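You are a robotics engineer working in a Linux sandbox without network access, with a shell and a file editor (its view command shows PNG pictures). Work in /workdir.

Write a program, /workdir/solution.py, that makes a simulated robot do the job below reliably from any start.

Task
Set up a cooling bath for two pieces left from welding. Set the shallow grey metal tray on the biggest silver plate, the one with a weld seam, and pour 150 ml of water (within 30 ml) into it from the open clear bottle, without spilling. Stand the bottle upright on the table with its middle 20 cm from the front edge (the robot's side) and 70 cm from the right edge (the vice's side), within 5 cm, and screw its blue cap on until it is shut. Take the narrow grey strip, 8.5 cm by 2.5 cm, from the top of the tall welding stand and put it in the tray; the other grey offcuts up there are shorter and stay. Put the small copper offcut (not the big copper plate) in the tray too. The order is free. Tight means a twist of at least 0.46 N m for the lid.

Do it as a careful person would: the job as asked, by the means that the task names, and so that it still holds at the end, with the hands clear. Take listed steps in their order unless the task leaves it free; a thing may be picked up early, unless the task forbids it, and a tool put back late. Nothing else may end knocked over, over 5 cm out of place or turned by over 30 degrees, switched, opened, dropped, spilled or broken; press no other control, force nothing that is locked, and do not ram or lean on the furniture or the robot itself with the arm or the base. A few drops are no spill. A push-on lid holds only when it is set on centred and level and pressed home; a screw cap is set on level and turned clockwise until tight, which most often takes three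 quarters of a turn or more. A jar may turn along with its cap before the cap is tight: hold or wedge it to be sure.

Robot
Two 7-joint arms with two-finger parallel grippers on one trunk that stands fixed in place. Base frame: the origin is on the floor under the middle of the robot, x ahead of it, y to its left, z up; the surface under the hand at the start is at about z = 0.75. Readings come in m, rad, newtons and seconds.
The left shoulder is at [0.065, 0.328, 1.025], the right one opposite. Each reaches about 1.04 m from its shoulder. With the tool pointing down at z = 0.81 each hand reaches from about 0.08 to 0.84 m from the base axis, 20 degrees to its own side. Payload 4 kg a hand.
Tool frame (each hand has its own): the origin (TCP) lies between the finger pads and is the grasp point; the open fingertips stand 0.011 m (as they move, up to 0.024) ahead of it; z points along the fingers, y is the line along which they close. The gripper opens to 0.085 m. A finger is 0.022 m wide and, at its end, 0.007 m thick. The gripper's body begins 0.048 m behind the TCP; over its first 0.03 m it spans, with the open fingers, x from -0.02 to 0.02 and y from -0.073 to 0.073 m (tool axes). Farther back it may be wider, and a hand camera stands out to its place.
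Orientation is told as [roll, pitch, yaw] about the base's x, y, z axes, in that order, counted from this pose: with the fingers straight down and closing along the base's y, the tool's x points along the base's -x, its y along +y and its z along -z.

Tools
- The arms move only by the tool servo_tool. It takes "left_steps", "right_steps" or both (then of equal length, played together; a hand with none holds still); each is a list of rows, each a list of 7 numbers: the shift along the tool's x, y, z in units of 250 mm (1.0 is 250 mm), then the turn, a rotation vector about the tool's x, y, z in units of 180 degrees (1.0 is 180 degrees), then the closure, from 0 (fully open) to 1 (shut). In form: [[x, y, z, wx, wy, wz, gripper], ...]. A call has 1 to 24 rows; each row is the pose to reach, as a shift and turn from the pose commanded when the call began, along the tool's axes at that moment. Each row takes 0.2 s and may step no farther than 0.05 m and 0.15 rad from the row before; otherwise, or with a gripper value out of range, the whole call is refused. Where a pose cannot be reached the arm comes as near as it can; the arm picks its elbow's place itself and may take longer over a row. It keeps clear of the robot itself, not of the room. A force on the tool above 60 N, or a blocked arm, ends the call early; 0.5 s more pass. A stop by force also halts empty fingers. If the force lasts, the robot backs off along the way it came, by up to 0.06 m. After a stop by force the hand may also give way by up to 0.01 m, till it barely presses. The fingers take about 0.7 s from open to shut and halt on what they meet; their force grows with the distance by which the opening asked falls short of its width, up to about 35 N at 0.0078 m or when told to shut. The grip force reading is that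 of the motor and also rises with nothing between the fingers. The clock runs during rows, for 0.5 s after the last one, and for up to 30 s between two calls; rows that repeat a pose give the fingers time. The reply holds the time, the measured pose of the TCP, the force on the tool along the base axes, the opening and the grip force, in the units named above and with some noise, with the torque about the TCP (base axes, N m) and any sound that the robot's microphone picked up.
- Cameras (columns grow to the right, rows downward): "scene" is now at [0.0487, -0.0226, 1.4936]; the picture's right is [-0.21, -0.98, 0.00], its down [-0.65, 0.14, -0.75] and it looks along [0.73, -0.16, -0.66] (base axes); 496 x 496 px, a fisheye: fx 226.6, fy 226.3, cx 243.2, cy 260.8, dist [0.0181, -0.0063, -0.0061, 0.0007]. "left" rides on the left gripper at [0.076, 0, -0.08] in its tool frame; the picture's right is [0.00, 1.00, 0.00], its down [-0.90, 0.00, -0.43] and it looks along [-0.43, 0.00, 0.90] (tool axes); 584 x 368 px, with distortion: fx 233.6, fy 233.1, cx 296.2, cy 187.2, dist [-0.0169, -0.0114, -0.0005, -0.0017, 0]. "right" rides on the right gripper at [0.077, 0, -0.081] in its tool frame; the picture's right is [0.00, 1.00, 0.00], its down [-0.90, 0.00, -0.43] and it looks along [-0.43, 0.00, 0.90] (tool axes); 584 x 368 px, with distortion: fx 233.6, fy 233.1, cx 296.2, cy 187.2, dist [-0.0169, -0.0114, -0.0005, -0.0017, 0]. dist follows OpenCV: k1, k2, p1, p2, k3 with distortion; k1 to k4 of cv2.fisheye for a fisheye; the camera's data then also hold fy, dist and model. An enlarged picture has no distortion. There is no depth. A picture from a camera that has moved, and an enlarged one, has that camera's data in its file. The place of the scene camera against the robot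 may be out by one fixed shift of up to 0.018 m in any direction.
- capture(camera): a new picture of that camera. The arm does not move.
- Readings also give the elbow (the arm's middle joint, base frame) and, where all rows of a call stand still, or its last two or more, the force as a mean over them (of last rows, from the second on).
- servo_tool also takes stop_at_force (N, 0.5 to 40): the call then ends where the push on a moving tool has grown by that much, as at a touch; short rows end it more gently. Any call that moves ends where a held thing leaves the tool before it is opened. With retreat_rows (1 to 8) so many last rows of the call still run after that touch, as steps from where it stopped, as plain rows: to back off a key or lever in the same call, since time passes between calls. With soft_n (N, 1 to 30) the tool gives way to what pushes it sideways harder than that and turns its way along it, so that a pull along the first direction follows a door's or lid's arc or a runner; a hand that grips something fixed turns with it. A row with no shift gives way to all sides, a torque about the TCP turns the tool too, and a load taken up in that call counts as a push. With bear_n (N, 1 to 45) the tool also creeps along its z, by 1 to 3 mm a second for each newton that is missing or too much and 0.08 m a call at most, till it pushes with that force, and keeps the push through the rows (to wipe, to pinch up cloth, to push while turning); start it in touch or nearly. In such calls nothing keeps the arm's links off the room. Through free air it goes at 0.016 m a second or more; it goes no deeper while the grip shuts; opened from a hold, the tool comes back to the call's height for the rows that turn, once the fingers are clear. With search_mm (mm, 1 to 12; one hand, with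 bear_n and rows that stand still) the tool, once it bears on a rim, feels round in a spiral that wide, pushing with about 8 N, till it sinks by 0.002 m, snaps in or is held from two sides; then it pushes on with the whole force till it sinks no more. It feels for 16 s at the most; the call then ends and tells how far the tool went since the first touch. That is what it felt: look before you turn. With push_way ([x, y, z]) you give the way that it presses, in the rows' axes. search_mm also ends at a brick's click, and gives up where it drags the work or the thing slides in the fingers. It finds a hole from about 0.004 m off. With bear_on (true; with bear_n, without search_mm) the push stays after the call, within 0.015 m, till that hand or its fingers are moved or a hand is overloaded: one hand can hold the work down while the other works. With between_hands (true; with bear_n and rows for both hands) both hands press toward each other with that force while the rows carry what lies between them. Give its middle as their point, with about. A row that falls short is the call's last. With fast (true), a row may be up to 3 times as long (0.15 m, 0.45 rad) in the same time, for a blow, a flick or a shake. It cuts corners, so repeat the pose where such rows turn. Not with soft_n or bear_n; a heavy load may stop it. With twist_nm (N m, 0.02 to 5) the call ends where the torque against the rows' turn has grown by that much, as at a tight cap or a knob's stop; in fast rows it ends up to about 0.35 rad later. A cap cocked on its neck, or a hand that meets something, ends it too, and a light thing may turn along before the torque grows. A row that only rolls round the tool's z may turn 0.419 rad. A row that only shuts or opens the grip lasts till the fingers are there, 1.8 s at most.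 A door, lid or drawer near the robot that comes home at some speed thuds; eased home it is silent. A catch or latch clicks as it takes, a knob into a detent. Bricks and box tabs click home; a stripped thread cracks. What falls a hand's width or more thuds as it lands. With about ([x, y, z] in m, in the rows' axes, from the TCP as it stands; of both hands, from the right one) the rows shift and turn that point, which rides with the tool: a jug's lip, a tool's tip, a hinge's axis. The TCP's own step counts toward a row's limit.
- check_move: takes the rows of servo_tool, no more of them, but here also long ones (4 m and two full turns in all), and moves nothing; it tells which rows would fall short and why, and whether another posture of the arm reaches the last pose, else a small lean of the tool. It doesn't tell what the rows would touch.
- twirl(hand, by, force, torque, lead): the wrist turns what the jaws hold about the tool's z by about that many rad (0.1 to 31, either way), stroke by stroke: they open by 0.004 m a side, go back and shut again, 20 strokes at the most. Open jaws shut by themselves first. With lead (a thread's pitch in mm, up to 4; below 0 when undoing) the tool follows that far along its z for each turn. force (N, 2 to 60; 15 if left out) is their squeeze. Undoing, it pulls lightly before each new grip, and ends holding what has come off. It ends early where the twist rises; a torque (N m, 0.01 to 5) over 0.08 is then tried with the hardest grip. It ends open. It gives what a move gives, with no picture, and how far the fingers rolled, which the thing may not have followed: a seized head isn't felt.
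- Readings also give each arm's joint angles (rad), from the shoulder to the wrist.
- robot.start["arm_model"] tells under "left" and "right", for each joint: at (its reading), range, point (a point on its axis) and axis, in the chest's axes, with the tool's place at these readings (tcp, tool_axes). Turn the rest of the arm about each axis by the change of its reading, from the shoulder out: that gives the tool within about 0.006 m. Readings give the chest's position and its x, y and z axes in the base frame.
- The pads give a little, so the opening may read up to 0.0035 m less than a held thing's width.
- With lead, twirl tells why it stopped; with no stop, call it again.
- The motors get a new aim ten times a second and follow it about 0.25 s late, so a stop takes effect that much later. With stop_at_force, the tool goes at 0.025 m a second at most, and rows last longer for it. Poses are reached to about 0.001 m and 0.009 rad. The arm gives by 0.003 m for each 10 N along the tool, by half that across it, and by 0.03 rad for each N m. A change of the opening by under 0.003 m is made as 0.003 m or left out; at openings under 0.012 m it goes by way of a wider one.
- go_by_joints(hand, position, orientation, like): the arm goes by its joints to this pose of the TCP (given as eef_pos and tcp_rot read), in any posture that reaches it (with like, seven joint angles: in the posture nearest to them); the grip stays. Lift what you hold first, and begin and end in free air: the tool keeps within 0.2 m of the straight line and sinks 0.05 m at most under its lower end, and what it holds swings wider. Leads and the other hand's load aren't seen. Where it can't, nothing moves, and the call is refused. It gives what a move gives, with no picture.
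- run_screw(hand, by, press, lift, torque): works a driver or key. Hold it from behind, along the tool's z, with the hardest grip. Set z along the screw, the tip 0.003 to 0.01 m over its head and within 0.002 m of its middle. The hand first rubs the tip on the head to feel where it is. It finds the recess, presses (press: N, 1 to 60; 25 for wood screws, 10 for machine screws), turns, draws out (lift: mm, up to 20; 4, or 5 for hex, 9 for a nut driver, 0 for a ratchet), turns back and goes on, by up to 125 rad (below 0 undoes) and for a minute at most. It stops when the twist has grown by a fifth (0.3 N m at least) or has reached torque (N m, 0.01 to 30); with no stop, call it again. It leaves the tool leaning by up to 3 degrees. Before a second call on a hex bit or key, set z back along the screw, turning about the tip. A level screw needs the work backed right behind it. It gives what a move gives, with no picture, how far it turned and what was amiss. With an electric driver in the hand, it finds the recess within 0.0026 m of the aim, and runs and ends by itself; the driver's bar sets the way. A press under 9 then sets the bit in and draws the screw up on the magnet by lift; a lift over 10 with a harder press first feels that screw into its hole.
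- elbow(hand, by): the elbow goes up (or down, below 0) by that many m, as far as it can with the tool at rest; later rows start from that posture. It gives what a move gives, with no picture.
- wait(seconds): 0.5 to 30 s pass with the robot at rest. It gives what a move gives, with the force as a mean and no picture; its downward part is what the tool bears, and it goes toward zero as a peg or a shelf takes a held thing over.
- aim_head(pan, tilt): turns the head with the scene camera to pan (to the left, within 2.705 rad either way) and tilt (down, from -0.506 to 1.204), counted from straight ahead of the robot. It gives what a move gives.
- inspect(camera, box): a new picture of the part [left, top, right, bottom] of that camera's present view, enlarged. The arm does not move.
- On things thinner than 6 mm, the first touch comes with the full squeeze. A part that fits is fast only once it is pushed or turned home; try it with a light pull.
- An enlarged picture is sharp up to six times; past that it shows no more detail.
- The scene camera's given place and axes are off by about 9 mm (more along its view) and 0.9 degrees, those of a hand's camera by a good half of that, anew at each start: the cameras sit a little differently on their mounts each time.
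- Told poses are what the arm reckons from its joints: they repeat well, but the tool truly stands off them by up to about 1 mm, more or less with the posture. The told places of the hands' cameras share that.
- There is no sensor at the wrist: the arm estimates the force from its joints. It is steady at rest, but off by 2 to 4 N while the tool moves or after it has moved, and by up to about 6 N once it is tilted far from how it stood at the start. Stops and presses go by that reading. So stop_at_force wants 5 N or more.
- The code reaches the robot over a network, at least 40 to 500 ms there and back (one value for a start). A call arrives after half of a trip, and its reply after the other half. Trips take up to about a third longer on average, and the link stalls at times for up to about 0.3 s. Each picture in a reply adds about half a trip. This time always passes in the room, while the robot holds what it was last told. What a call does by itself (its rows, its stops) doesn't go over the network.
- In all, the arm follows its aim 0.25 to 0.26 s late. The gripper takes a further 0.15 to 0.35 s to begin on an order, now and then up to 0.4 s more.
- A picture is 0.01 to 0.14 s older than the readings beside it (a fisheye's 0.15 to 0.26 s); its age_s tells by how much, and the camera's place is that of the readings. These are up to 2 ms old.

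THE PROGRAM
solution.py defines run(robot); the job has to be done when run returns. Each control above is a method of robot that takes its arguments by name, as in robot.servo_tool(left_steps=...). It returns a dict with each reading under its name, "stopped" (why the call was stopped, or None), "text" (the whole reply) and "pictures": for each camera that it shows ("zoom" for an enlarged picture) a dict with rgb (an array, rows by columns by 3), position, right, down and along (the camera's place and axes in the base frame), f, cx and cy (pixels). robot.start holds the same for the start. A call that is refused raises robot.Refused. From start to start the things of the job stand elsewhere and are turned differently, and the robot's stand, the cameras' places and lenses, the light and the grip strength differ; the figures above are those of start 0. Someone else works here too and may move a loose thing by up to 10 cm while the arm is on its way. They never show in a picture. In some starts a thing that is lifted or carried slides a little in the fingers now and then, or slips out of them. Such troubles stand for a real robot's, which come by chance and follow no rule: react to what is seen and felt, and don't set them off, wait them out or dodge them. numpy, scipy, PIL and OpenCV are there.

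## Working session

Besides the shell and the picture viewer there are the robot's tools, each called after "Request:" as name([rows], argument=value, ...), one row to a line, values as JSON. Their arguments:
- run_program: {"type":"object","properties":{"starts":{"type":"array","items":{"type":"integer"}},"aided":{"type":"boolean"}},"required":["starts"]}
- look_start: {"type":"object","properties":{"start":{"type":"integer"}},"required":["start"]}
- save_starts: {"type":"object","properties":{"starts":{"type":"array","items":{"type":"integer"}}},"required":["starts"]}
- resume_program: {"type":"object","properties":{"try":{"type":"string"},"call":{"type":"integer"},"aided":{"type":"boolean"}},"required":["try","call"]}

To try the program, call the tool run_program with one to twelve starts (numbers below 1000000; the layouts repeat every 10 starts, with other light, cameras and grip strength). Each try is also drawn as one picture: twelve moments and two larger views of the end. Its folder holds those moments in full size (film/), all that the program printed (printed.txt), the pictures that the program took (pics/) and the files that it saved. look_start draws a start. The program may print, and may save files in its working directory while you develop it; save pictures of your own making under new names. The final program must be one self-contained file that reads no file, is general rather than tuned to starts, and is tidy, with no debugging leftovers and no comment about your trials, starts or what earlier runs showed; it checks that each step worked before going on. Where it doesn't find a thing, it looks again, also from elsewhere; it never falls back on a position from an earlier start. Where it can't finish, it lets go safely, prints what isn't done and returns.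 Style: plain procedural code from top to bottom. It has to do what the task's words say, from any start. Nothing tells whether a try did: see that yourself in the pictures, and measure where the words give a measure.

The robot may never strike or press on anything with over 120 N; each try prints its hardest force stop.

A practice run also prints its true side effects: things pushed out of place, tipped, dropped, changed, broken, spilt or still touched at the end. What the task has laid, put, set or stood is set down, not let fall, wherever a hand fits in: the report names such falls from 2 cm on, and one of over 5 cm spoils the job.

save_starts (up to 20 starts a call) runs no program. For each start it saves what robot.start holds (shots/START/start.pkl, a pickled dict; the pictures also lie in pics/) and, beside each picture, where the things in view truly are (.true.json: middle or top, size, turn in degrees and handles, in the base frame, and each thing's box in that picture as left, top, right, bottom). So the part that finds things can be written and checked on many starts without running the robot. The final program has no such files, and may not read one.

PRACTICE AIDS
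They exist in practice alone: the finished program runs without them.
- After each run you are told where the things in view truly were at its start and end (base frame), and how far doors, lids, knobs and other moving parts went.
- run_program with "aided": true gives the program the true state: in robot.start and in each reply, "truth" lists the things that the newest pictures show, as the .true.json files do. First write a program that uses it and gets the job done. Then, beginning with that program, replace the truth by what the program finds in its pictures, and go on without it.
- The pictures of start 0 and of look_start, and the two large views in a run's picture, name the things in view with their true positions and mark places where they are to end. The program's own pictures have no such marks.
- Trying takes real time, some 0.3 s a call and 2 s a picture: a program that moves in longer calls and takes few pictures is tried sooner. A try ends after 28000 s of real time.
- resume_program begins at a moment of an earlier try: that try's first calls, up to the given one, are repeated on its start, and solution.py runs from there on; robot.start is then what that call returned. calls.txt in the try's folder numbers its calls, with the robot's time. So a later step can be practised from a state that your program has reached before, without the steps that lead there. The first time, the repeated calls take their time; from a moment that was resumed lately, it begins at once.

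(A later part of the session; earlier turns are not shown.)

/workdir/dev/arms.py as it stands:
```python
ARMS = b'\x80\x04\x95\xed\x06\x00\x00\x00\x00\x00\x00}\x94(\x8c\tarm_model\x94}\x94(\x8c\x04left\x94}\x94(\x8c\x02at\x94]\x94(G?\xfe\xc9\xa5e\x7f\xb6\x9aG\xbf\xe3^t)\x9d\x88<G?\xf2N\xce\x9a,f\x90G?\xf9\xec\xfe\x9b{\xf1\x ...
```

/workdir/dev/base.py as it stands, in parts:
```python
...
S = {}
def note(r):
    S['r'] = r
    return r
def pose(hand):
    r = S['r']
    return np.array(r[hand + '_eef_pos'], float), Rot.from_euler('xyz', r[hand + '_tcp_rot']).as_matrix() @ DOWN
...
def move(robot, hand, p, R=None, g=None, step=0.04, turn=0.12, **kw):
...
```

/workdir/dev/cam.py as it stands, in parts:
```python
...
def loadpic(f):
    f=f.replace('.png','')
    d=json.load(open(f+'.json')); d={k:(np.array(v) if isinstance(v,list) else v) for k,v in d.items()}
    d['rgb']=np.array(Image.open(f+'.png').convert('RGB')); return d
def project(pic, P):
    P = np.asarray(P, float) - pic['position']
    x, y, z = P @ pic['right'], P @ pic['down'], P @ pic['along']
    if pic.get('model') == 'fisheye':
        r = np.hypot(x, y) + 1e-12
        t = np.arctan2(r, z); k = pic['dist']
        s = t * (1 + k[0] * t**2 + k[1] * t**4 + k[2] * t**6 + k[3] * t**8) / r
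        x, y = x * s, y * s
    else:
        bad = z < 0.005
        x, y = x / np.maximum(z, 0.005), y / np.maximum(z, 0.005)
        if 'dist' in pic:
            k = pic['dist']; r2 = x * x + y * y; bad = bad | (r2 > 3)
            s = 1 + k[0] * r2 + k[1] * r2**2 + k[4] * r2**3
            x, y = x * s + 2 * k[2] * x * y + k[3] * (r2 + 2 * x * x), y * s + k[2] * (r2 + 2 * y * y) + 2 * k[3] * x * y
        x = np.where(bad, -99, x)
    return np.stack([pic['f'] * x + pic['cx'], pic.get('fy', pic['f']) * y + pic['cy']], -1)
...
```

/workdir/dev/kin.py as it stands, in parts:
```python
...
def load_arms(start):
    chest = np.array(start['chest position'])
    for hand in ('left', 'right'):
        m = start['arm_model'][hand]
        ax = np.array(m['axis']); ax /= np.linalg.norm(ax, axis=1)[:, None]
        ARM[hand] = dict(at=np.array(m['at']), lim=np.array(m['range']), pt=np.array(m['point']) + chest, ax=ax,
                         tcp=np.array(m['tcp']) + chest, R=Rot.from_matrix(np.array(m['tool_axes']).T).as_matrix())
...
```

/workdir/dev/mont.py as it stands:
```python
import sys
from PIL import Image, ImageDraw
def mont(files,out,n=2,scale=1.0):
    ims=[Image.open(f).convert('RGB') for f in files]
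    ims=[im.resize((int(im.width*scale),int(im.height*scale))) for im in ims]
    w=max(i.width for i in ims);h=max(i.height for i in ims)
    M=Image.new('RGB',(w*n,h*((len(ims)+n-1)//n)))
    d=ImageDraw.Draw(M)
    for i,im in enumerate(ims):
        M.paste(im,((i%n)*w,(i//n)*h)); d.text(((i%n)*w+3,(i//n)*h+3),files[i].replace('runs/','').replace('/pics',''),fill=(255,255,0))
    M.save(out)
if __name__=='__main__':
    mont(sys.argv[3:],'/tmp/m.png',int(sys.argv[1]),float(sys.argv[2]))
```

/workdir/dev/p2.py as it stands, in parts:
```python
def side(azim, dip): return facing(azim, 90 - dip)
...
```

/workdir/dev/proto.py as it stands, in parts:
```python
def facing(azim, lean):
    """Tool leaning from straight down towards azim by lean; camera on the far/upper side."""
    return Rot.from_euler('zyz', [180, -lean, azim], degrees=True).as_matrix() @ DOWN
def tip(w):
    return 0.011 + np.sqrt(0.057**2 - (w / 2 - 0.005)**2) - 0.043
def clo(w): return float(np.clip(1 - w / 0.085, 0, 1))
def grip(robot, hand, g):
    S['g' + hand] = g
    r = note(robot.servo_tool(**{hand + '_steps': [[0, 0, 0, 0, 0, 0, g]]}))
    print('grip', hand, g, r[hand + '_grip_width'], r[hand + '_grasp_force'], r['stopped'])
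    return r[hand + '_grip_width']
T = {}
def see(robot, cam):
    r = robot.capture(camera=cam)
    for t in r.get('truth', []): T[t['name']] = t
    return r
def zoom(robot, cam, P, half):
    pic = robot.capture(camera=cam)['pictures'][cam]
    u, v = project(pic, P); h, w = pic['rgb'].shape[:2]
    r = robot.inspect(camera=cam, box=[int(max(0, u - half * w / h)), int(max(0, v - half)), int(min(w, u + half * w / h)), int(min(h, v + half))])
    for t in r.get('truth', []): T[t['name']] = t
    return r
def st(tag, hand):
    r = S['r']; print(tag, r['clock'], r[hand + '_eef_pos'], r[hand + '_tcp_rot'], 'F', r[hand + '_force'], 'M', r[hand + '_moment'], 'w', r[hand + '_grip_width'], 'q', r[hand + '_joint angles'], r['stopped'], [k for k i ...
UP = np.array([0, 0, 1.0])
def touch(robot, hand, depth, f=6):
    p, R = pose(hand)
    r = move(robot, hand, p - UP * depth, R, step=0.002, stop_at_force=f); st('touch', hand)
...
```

View /tmp/m.png

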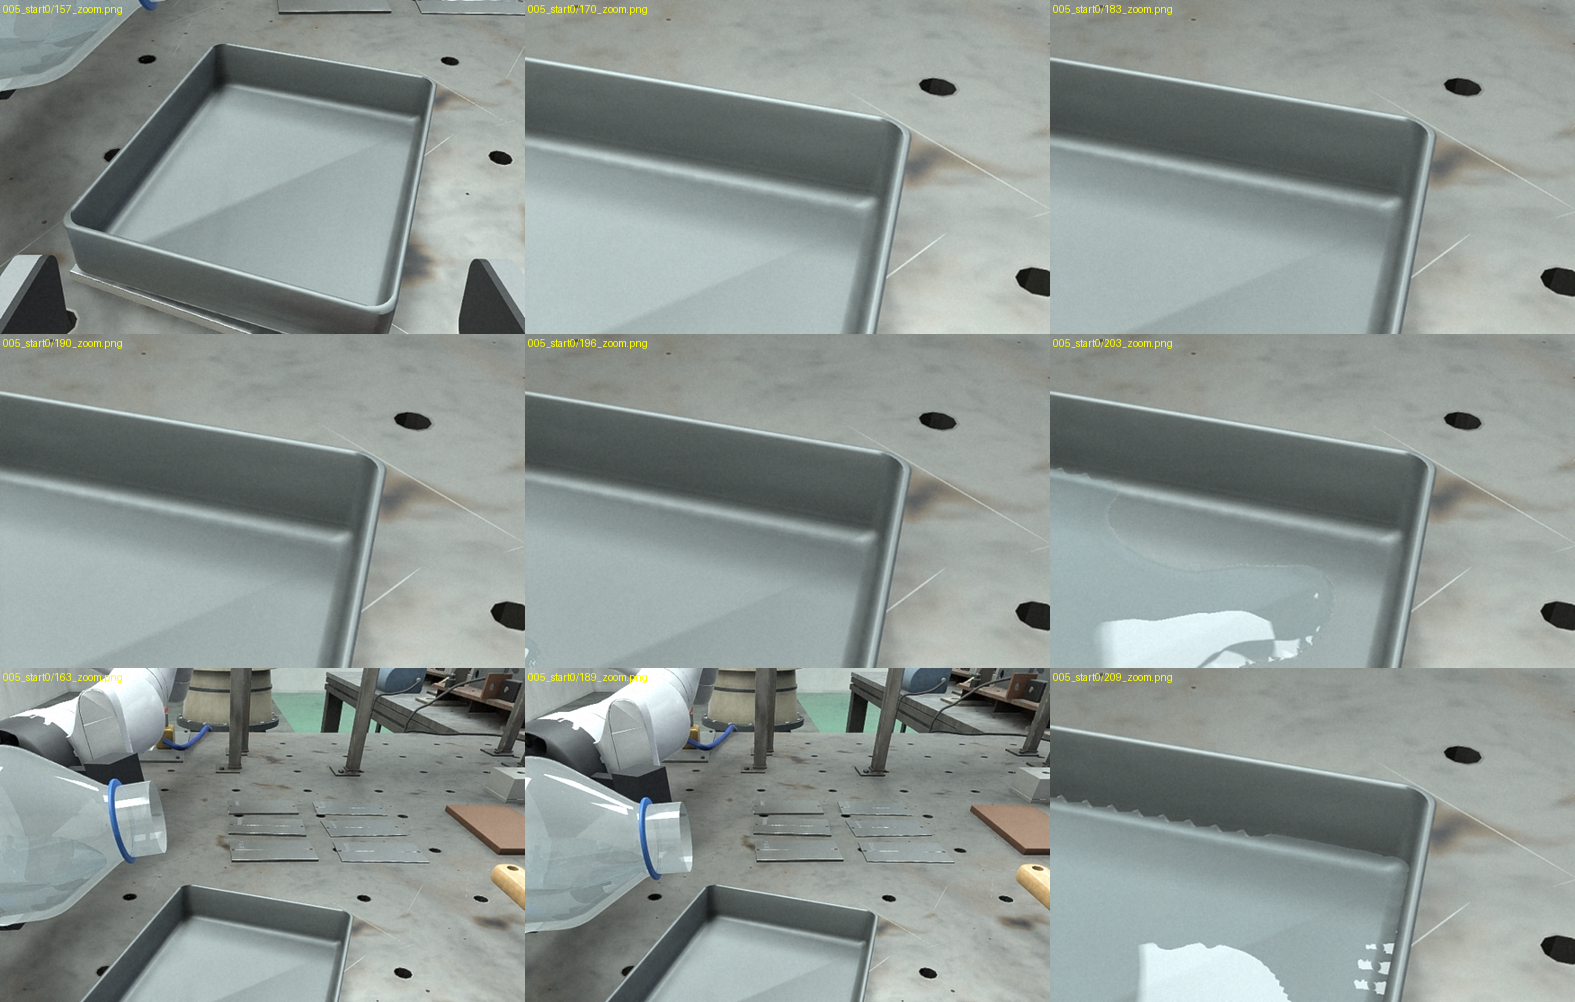

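```bash
cd /workdir; p=runs/005_start0/pics; python3 dev/mont.py 3 0.9 $p/195_zoom.png $p/199_zoom.png $p/202_zoom.png $p/206_zoom.png $p/208_zoom.png $p/211_zoom.png $p/215_left.png $p/216_zoom.png $p/218_zoom.png; cat runs/005_start0/printed.txt | head -3 | cut -c1-200
```

```text
[]
81 205.2 [0.3813, -0.2385, 0.8497] [1.55, 0.157, 2.965] F [-0.5, 1.0, -4.5] M [-0.11, -0.03, -0.14] w 0.0772 q [-0.091, 1.888, -1.365, 1.688, -0.654, 0.161, 1.164] None []
[]
```

View /tmp/m.png

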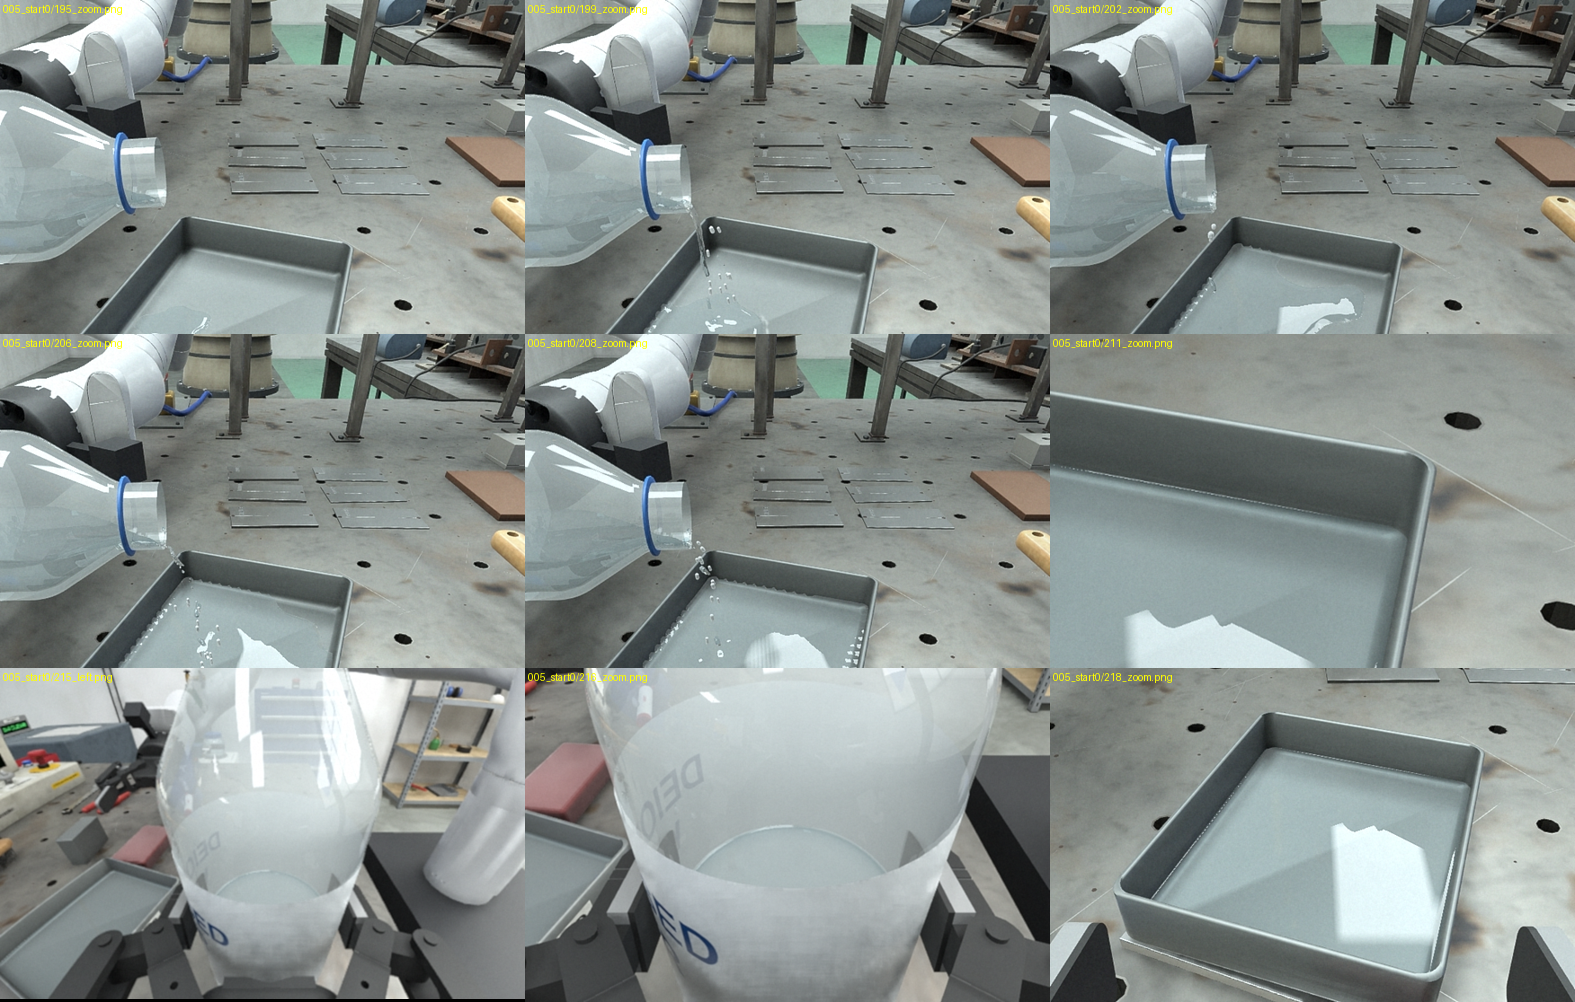

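```bash
cd /workdir; cat > /tmp/t.py <<'E'
import sys; sys.path.insert(0,'/workdir/dev')
from cam import *
def plane(pic,c,res=0.0004,z0=-0.01,z1=0.23,w=0.05):
    d=np.r_[c[:2]-pic['position'][:2],0]; d/=np.linalg.norm(d); s=np.cross(d,[0,0,1])
    Z,U=np.meshgrid(np.arange(z1,z0,-res),np.arange(-w,w,res),indexing='ij')
    P=c+Z[...,None]*[0,0,1]+U[...,None]*s
    uv=project(pic,P).astype(np.float32)
    im=cv2.remap(pic['rgb'],uv[...,0],uv[...,1],cv2.INTER_CUBIC)
    for z in np.arange(0,z1,0.01):
        v=int((z1-z)/res); cv2.line(im,(0,v),(6,v),(255,255,0)); cv2.putText(im,'%d'%round(z*1000),(8,v+4),0,0.3,(255,255,0))
    return im
def unroll(pic,c,r,res=0.0004,z0=-0.01,z1=0.23,far=True):
    d=np.r_[c[:2]-pic['position'][:2],0]; d/=np.linalg.norm(d); s=np.cross(d,[0,0,1])
    if not far: d=-d
    Z,A=np.meshgrid(np.arange(z1,z0,-res),np.linspace(-1.4,1.4,200),indexing='ij')
    P=c+Z[...,None]*[0,0,1]+r*np.sin(A)[...,None]*s+r*np.cos(A)[...,None]*d
    uv=project(pic,P).astype(np.float32)
    im=cv2.remap(pic['rgb'],uv[...,0],uv[...,1],cv2.INTER_CUBIC)
    for z in np.arange(0,z1,0.01):
        v=int((z1-z)/res); cv2.line(im,(0,v),(6,v),(255,255,0)); cv2.putText(im,'%d'%round(z*1000),(8,v+4),0,0.3,(255,255,0))
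    return im
R='/workdir/runs/'
b=np.array([0.356,-0.188,0.75]); b2=np.array([0.357,-0.190,0.80])
ims=[plane(loadpic(R+'002_start0/pics/015_zoom'),b),unroll(loadpic(R+'002_start0/pics/015_zoom'),b,0.04,far=False),plane(loadpic(R+'004_start0/pics/074_left'),b),
 unroll(loadpic(R+'004_start0/pics/074_left'),b,0.038),unroll(loadpic(R+'004_start0/pics/085_left'),b2,0.038),unroll(loadpic(R+'005_start0/pics/216_zoom'),b2,0.038),unroll(loadpic(R+'002_start0/pics/002_zoom'),b,0.038)]
Image.fromarray(np.hstack(ims)).save('/tmp/m.png')
E
python3 /tmp/t.py
```

```text
(no output)
```

View /tmp/m.png

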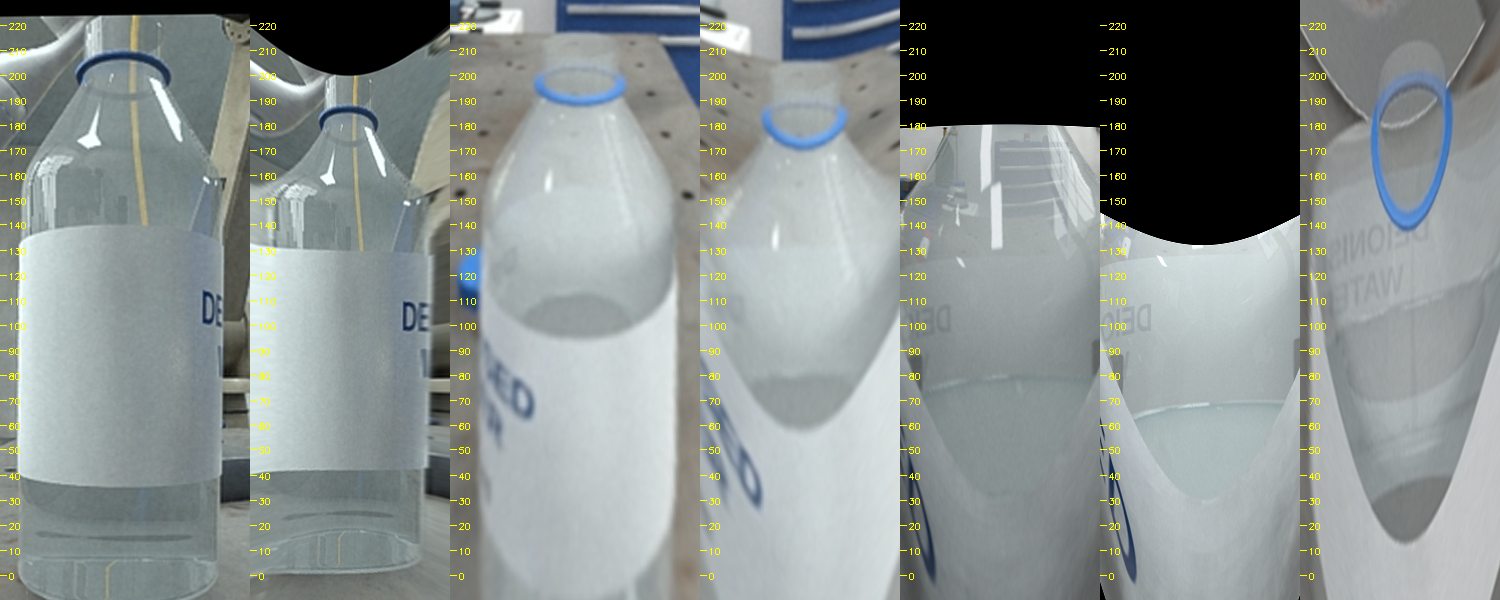

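```bash
cd /workdir; cat > dev/p4.py <<'E'
def extra(r): return [l for l in r['text'].split('\n') if not l.startswith(('left', 'right', 'chest', 'head', 'clock'))]
def run(robot):
    note(robot.start); load_arms(pickle.loads(ARMS))
    S['gleft'] = 1.0; S['gright'] = 0
    R = side(-90, 10)
    r = note(robot.elbow(hand='left', by=0.3)); st('elbow', 'left'); print(extra(r), r['left_elbow'])
    move(robot, 'right', [0.5, -0.42, 1.0], facing(60, 20)); 
    move(robot, 'left', [0.39, -0.19, 0.845], R, step=0.015); touch(robot, 'left', 0.02, 6)
    r = note(robot.wait(seconds=1)); st('stood', 'left')
    see(robot, 'right'); print(T['water bottle'], T['lid'])
    c = np.array(T['lid']['centre']); Rr = facing(-90, 0)
    g = np.r_[c[:2], 0.753 + tip(0.038)]
    move(robot, 'right', g + UP * 0.25, Rr, g=clo(0.055)); st('over', 'right')
    move(robot, 'right', g + UP * 0.06); see(robot, 'right')
    move(robot, 'right', g + UP * 0.002, step=0.01); st('at', 'right')
    grip(robot, 'right', 1.0); see(robot, 'right')
    b = np.array(T['water bottle']['centre'])
    r = move(robot, 'right', g + UP * 0.24, step=0.02); st('up', 'right'); print(extra(r)); see(robot, 'right'); print(T['water bottle'], T['lid'])
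    off = np.array(T['lid']['centre']) - pose('right')[0]; print(off)
    g = np.r_[b[:2], 0.968 + 0.008] - off
    move(robot, 'right', g + UP * 0.01, step=0.02); move(robot, 'right', g + UP * 0.004); st('above', 'right'); see(robot, 'right'); see(robot, 'left'); print(T['water bottle'], T['lid'])
    touch(robot, 'right', 0.025, 6); see(robot, 'right'); print(T['water bottle'], T['lid'])
    r = note(robot.servo_tool(right_steps=[[0, 0, 0, 0, 0, 0, 1.0]] * 6, bear_n=6)); st('bear', 'right'); print(extra(r))
    for k in range(12):
        r = note(robot.servo_tool(right_steps=[[0, 0, 0, 0, 0, 0.03 * (i + 1), 1.0] for i in range(4)], bear_n=6, twist_nm=0.7)); st('turn', 'right'); print(extra(r))
        if r['stopped'] or r['right_joint angles'][6] > 2.6 or r['right_joint angles'][6] < -2.6: break
    see(robot, 'right'); print(T['water bottle'], T['lid'])
    r = note(robot.twirl(hand='right', by=12, force=25, torque=0.7, lead=3)); st('twirl', 'right'); print(r['text'], list(r))
    see(robot, 'right'); print(T['water bottle'], T['lid'])
    move(robot, 'right', pose('right')[0] + UP * 0.06, g=clo(0.06))
    grip(robot, 'left', 0.0)
    move(robot, 'left', pose('left')[0] + [0, 0.1, 0], step=0.02)
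    zoom(robot, 'left', b + UP * 0.1, 50)
E
cat dev/base.py dev/kin.py dev/cam.py dev/arms.py dev/proto.py dev/p2.py dev/p4.py > solution.py; tail -1 runs/005_start0/calls.txt
```

```text
187 263.3 s inspect
```

Request:
resume_program(try="005_start0", call=187, aided=true)

```text
start 0: the program crashed; ended at 351 s after 31 calls; force stops 0; side effects: none; picture: runs/006_start0/film.png
truly, at the start (base frame, m): sample tray middle [0.374, 0.015, 0.765], turned -153.0 degrees; welded sample plate middle [0.542, -0.24, 0.753], turned -111.0 degrees; water bottle middle [0.356, -0.188, 0.859], turned 102.0 degrees; welding table middle [0.947, -0.126, 0.375], turned -90.0 degrees; run-off strip middle [0.622, 0.297, 1.161], turned -90.0 degrees; copper offcut middle [0.233, -0.048, 0.752], turned -21.0 degrees; stainless shim middle [0.617, 0.375, 1.161], turned -76.0 degrees; air valve middle [0.44, 0.441, 0.814], turned to 0.0 degrees (shut 0.0, open 90.0); steel offcut middle [0.715, 0.307, 1.162], turned -86.0 degrees; lid middle [0.42, -0.32, 0.758], turned -90.0 degrees; jig lever middle [0.33, 0.551, 0.819], turned to 0.0 degrees (shut 0.0, open 90.0); steel offcut middle [0.775, 0.314, 1.161], turned -88.0 degrees; scouring pad middle [0.56, -0.39, 0.761]
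truly, at the end (base frame, m): sample tray middle [0.55, -0.241, 0.771], turned -109.0 degrees; welded sample plate middle [0.542, -0.24, 0.753], turned -111.0 degrees; water bottle middle [0.392, -0.192, 0.859], turned 104.0 degrees; welding table middle [0.947, -0.126, 0.375], turned -90.0 degrees; run-off strip middle [0.622, 0.297, 1.161], turned -90.0 degrees; copper offcut middle [0.219, -0.048, 0.752], turned -33.0 degrees; lid middle [0.392, -0.192, 0.963], turned 1.0 degrees; 3 mm test coupon middle [0.6, -0.005, 0.751], turned -88.0 degrees; 3 mm test coupon middle [0.6, 0.065, 0.751], turned -93.0 degrees; 3 mm test coupon middle [0.6, 0.135, 0.751], turned -89.0 degrees; 1.5 mm test coupon middle [0.715, -0.005, 0.751], turned -91.0 degrees; scouring pad middle [0.56, -0.39, 0.761]; 1.5 mm test coupon middle [0.715, 0.065, 0.751], turned -87.0 degrees; 1.5 mm test coupon middle [0.715, 0.135, 0.751], turned -92.0 degrees; steel block middle [0.66, -0.39, 0.775], turned -85.0 degrees; wire brush middle [0.785, -0.25, 0.77], turned -86.0 degrees
truly, parts that move: air valve turns from 0 (shut) to 90 (open) degrees: 0 at the start, 0 to 0 on the way, 0 at the end; jig lever turns from 0 (shut) to 90 (open) degrees: 0 at the start, 0 to 0 on the way, 0 at the end; locating dowel slides from 0 (shut) to 12 (open) mm: 0 at the start, 0 to 0 on the way, 0 at the end; vice jaw slides from 0 (shut) to 34 (open) mm: 0 at the start, 0 to 0 on the way, 0 at the end
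wrist rose to the torque asked for []
clock: 345.3
left_eef_pos: [0.3905, -0.1907, 0.8346]
left_tcp_rot: [-0.018, 1.396, 1.552]
left_force: [-1.0, 0.6, -3.1]
left_mean force: [-1.21, 0.49, -2.84]
left_moment: [-0.29, -0.07, -0.1]
left_grip_width: 0.0763
left_grasp_force: 32.5
left_joint angles: [0.419, 1.157, -0.215, 1.957, 1.051, -1.208, 0.07]
left_elbow: [0.414, 0.1791, 1.195]
right_eef_pos: [0.3908, -0.1927, 0.9852]
right_tcp_rot: [0.007, 0.0, -2.068]
right_force: [-0.8, -0.2, -1.2]
right_mean force: [-0.73, -0.29, -1.01]
right_moment: [0.13, -0.25, -0.05]
right_grip_width: 0.0556
right_grasp_force: 0.1
right_joint angles: [-0.173, 0.251, -0.698, 1.843, 0.187, 1.108, 0.48]
right_elbow: [0.1578, -0.3539, 1.4329]
chest position: [-0.0, 0.0, 1.0245]
chest axes: [[1.0, 0.0, 0.0], [0.0, 1.0, 0.0], [0.0, 0.0, 1.0]]
head pan, tilt: [-0.213, 0.723]
fingers rolled: 3.805
strokes: 4
stopped: the twist at the wrist rose to the torque asked for ['stopped', 'text', 'clock', 'left_eef_pos', 'left_tcp_rot', 'left_force', 'left_mean force', 'left_moment', 'left_grip_width', 'left_grasp_force', 'left_joint angles', 'left_elbow', 'right_eef_pos', 'right_tcp_rot', 'right_force', 'right_mean force', 'right_moment', 'right_grip_width', 'right_grasp_force', 'right_joint angles', 'right_elbow', 'chest position', 'chest axes', 'head pan, tilt', 'fingers rolled', 'strokes', 'truth', 'pictures']
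{'name': 'water bottle', 'centre': [0.392, -0.192, 0.859], 'size': [0.08, 0.08, 0.218], 'yaw': 104.0, 'tilt': 0, 'foot_top_z': [0.75, 0.968]} {'name': 'lid', 'centre': [0.391, -0.192, 0.964], 'size': [0.038, 0.038, 0.016], 'yaw': 1.0, 'tilt': 0, 'foot_top_z': [0.956, 0.972]}
grip left 0.0 0.0851 0.0 None
Traceback (most recent call last):
  File "solution.py", line 270, in run
    zoom(robot, 'left', b + UP * 0.1, 50)
    ~~~~^^^^^^^^^^^^^^^^^^^^^^^^^^^^^^^^^
  File "solution.py", line 123, in zoom
    r = robot.inspect(camera=cam, box=[int(max(0, u - half * w / h)), int(max(0, v - half)), int(min(w, u + half * w / h)), int(min(h, v + half))])
Refused: -6 is not a number from 0 to 368
```

```bash
cd /workdir; cut -c1-330 runs/006_start0/printed.txt | head -34; p=runs/006_start0/pics; python3 dev/mont.py 3 0.9 $(ls $p/*_right.png $p/*_left.png | sort | tail -10 | head -9)
```

```text
elbow 268.3 [0.3555, -0.1877, 0.8846] [-0.002, 1.393, 1.567] F [-2.6, -0.1, -3.3] M [-0.1, -0.16, 0.17] w 0.0772 q [0.45, 1.019, -0.232, 2.101, 0.979, -1.21, 0.086] None []
[] [0.3839, 0.1792, 1.246]
STOP stopped in row 9 (left hand): the force on the tool changed by as much as was asked; the commanded pose now lies on the row's line, as far along as the tool got
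touch 275.2 [0.3903, -0.1905, 0.8348] [-0.014, 1.396, 1.556] F [-3.0, 0.2, -0.1] M [0.13, -0.17, 0.23] w 0.0772 q [0.419, 1.155, -0.213, 1.957, 1.051, -1.208, 0.068] stopped in row 9 (left hand): the force on the tool changed by as much as was asked; the commanded pose now lies on the row's line, as far along as the tool got []
stood 277.0 [0.3904, -0.1907, 0.8352] [-0.019, 1.396, 1.552] F [-3.0, -0.1, -1.2] M [0.18, -0.17, 0.26] w 0.0772 q [0.421, 1.155, -0.213, 1.957, 1.051, -1.208, 0.068] None []
{'name': 'water bottle', 'centre': [0.392, -0.193, 0.859], 'size': [0.08, 0.08, 0.218], 'yaw': 103.0, 'tilt': 0, 'foot_top_z': [0.75, 0.969]} {'name': 'lid', 'centre': [0.42, -0.32, 0.758], 'size': [0.038, 0.038, 0.016], 'yaw': -90.0, 'tilt': 0, 'foot_top_z': [0.75, 0.766]}
over 282.6 [0.4197, -0.3199, 1.0264] [-0.002, 0.005, 1.567] F [-1.9, -0.5, -1.5] M [0.32, -0.37, -0.11] w 0.0547 q [-0.281, 0.169, -0.363, 1.751, 0.068, 1.23, -1.674] None []
at 286.8 [0.4201, -0.3196, 0.7789] [0.0, 0.004, 1.571] F [-1.8, -0.7, 1.0] M [0.12, -0.24, 0.03] w 0.0547 q [-0.157, 0.606, -0.253, 2.131, 0.349, 0.442, -1.941] None []
grip right 1.0 0.0373 34.6 None
up 292.3 [0.42, -0.3211, 1.0164] [-0.002, 0.004, 1.571] F [-0.8, -2.8, -0.9] M [0.64, -0.16, -0.17] w 0.0373 q [-0.291, 0.18, -0.375, 1.773, 0.075, 1.199, -1.677] None []
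[]
{'name': 'water bottle', 'centre': [0.392, -0.193, 0.859], 'size': [0.08, 0.08, 0.218], 'yaw': 103.0, 'tilt': 0, 'foot_top_z': [0.75, 0.968]} {'name': 'lid', 'centre': [0.42, -0.321, 0.995], 'size': [0.038, 0.038, 0.016], 'yaw': -90.0, 'tilt': 0, 'foot_top_z': [0.987, 1.003]}
[ 0.00e+00  1.00e-04 -2.14e-02]
above 295.9 [0.3923, -0.1929, 1.0012] [-0.001, 0.0, 1.571] F [0.5, -0.1, -0.8] M [0.14, -0.02, -0.03] w 0.0373 q [-0.047, 0.211, -0.525, 1.806, 0.117, 1.155, -2.086] None []
{'name': 'water bottle', 'centre': [0.392, -0.193, 0.859], 'size': [0.08, 0.08, 0.218], 'yaw': 103.0, 'tilt': 0, 'foot_top_z': [0.75, 0.968]} {'name': 'lid', 'centre': [0.392, -0.193, 0.981], 'size': [0.038, 0.038, 0.016], 'yaw': -90.0, 'tilt': 0, 'foot_top_z': [0.973, 0.989]}
STOP stopped in row 10 (right hand): the force on the tool changed by as much as was asked; the commanded pose now lies on the row's line, as far along as the tool got
touch 299.4 [0.3918, -0.1931, 0.9874] [-0.001, 0.0, 1.571] F [-1.6, -0.3, -0.4] M [0.13, -0.36, -0.13] w 0.0373 q [-0.04, 0.225, -0.518, 1.838, 0.126, 1.11, -2.094] stopped in row 10 (right hand): the force on the tool changed by as much as was asked; the commanded pose now lies on the row's line, as far along as the tool got []
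{'name': 'water bottle', 'centre': [0.392, -0.193, 0.859], 'size': [0.08, 0.08, 0.218], 'yaw': 103.0, 'tilt': 0, 'foot_top_z': [0.75, 0.968]} {'name': 'lid', 'centre': [0.392, -0.193, 0.967], 'size': [0.038, 0.038, 0.016], 'yaw': -90.0, 'tilt': 0, 'foot_top_z': [0.959, 0.975]}
bear 301.9 [0.392, -0.1928, 0.9873] [-0.001, 0.0, 1.571] F [-3.2, 0.0, 4.8] M [0.07, -0.38, -0.15] w 0.0373 q [-0.038, 0.225, -0.518, 1.836, 0.126, 1.11, -2.094] None []
[]
turn 303.4 [0.3923, -0.1931, 0.9871] [0.002, 0.0, 1.197] F [-4.2, -1.6, 7.9] M [0.34, -0.19, -0.03] w 0.0373 q [0.019, 0.22, -0.443, 1.836, 0.105, 1.11, -2.445] None []
[]
turn 305.0 [0.3922, -0.1929, 0.9867] [0.0, 0.003, 0.817] F [-2.9, 0.4, 7.6] M [-0.11, -0.14, -0.01] w 0.0373 q [0.08, 0.213, -0.374, 1.838, 0.087, 1.108, -2.808] None []
[]
{'name': 'water bottle', 'centre': [0.392, -0.193, 0.859], 'size': [0.08, 0.08, 0.218], 'yaw': 103.0, 'tilt': 0, 'foot_top_z': [0.75, 0.968]} {'name': 'lid', 'centre': [0.392, -0.193, 0.966], 'size': [0.038, 0.038, 0.016], 'yaw': -133.0, 'tilt': 0, 'foot_top_z': [0.958, 0.974]}
twirl 345.3 [0.3908, -0.1927, 0.9852] [0.007, 0.0, -2.068] F [-0.8, -0.2, -1.2] M [0.13, -0.25, -0.05] w 0.0556 q [-0.173, 0.251, -0.698, 1.843, 0.187, 1.108, 0.48] the twist at the wrist rose to the torque asked for []
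clock: 345.3
left_eef_pos: [0.3905, -0.1907, 0.8346]
left_tcp_rot: [-0.018, 1.396, 1.552]
left_force: [-1.0, 0.6, -3.1]
left_mean force: [-1.21, 0.49, -2.84]
left_moment: [-0.29, -0.07, -0.1]
left_grip_width: 0.0763
left_grasp_force: 32.5
```

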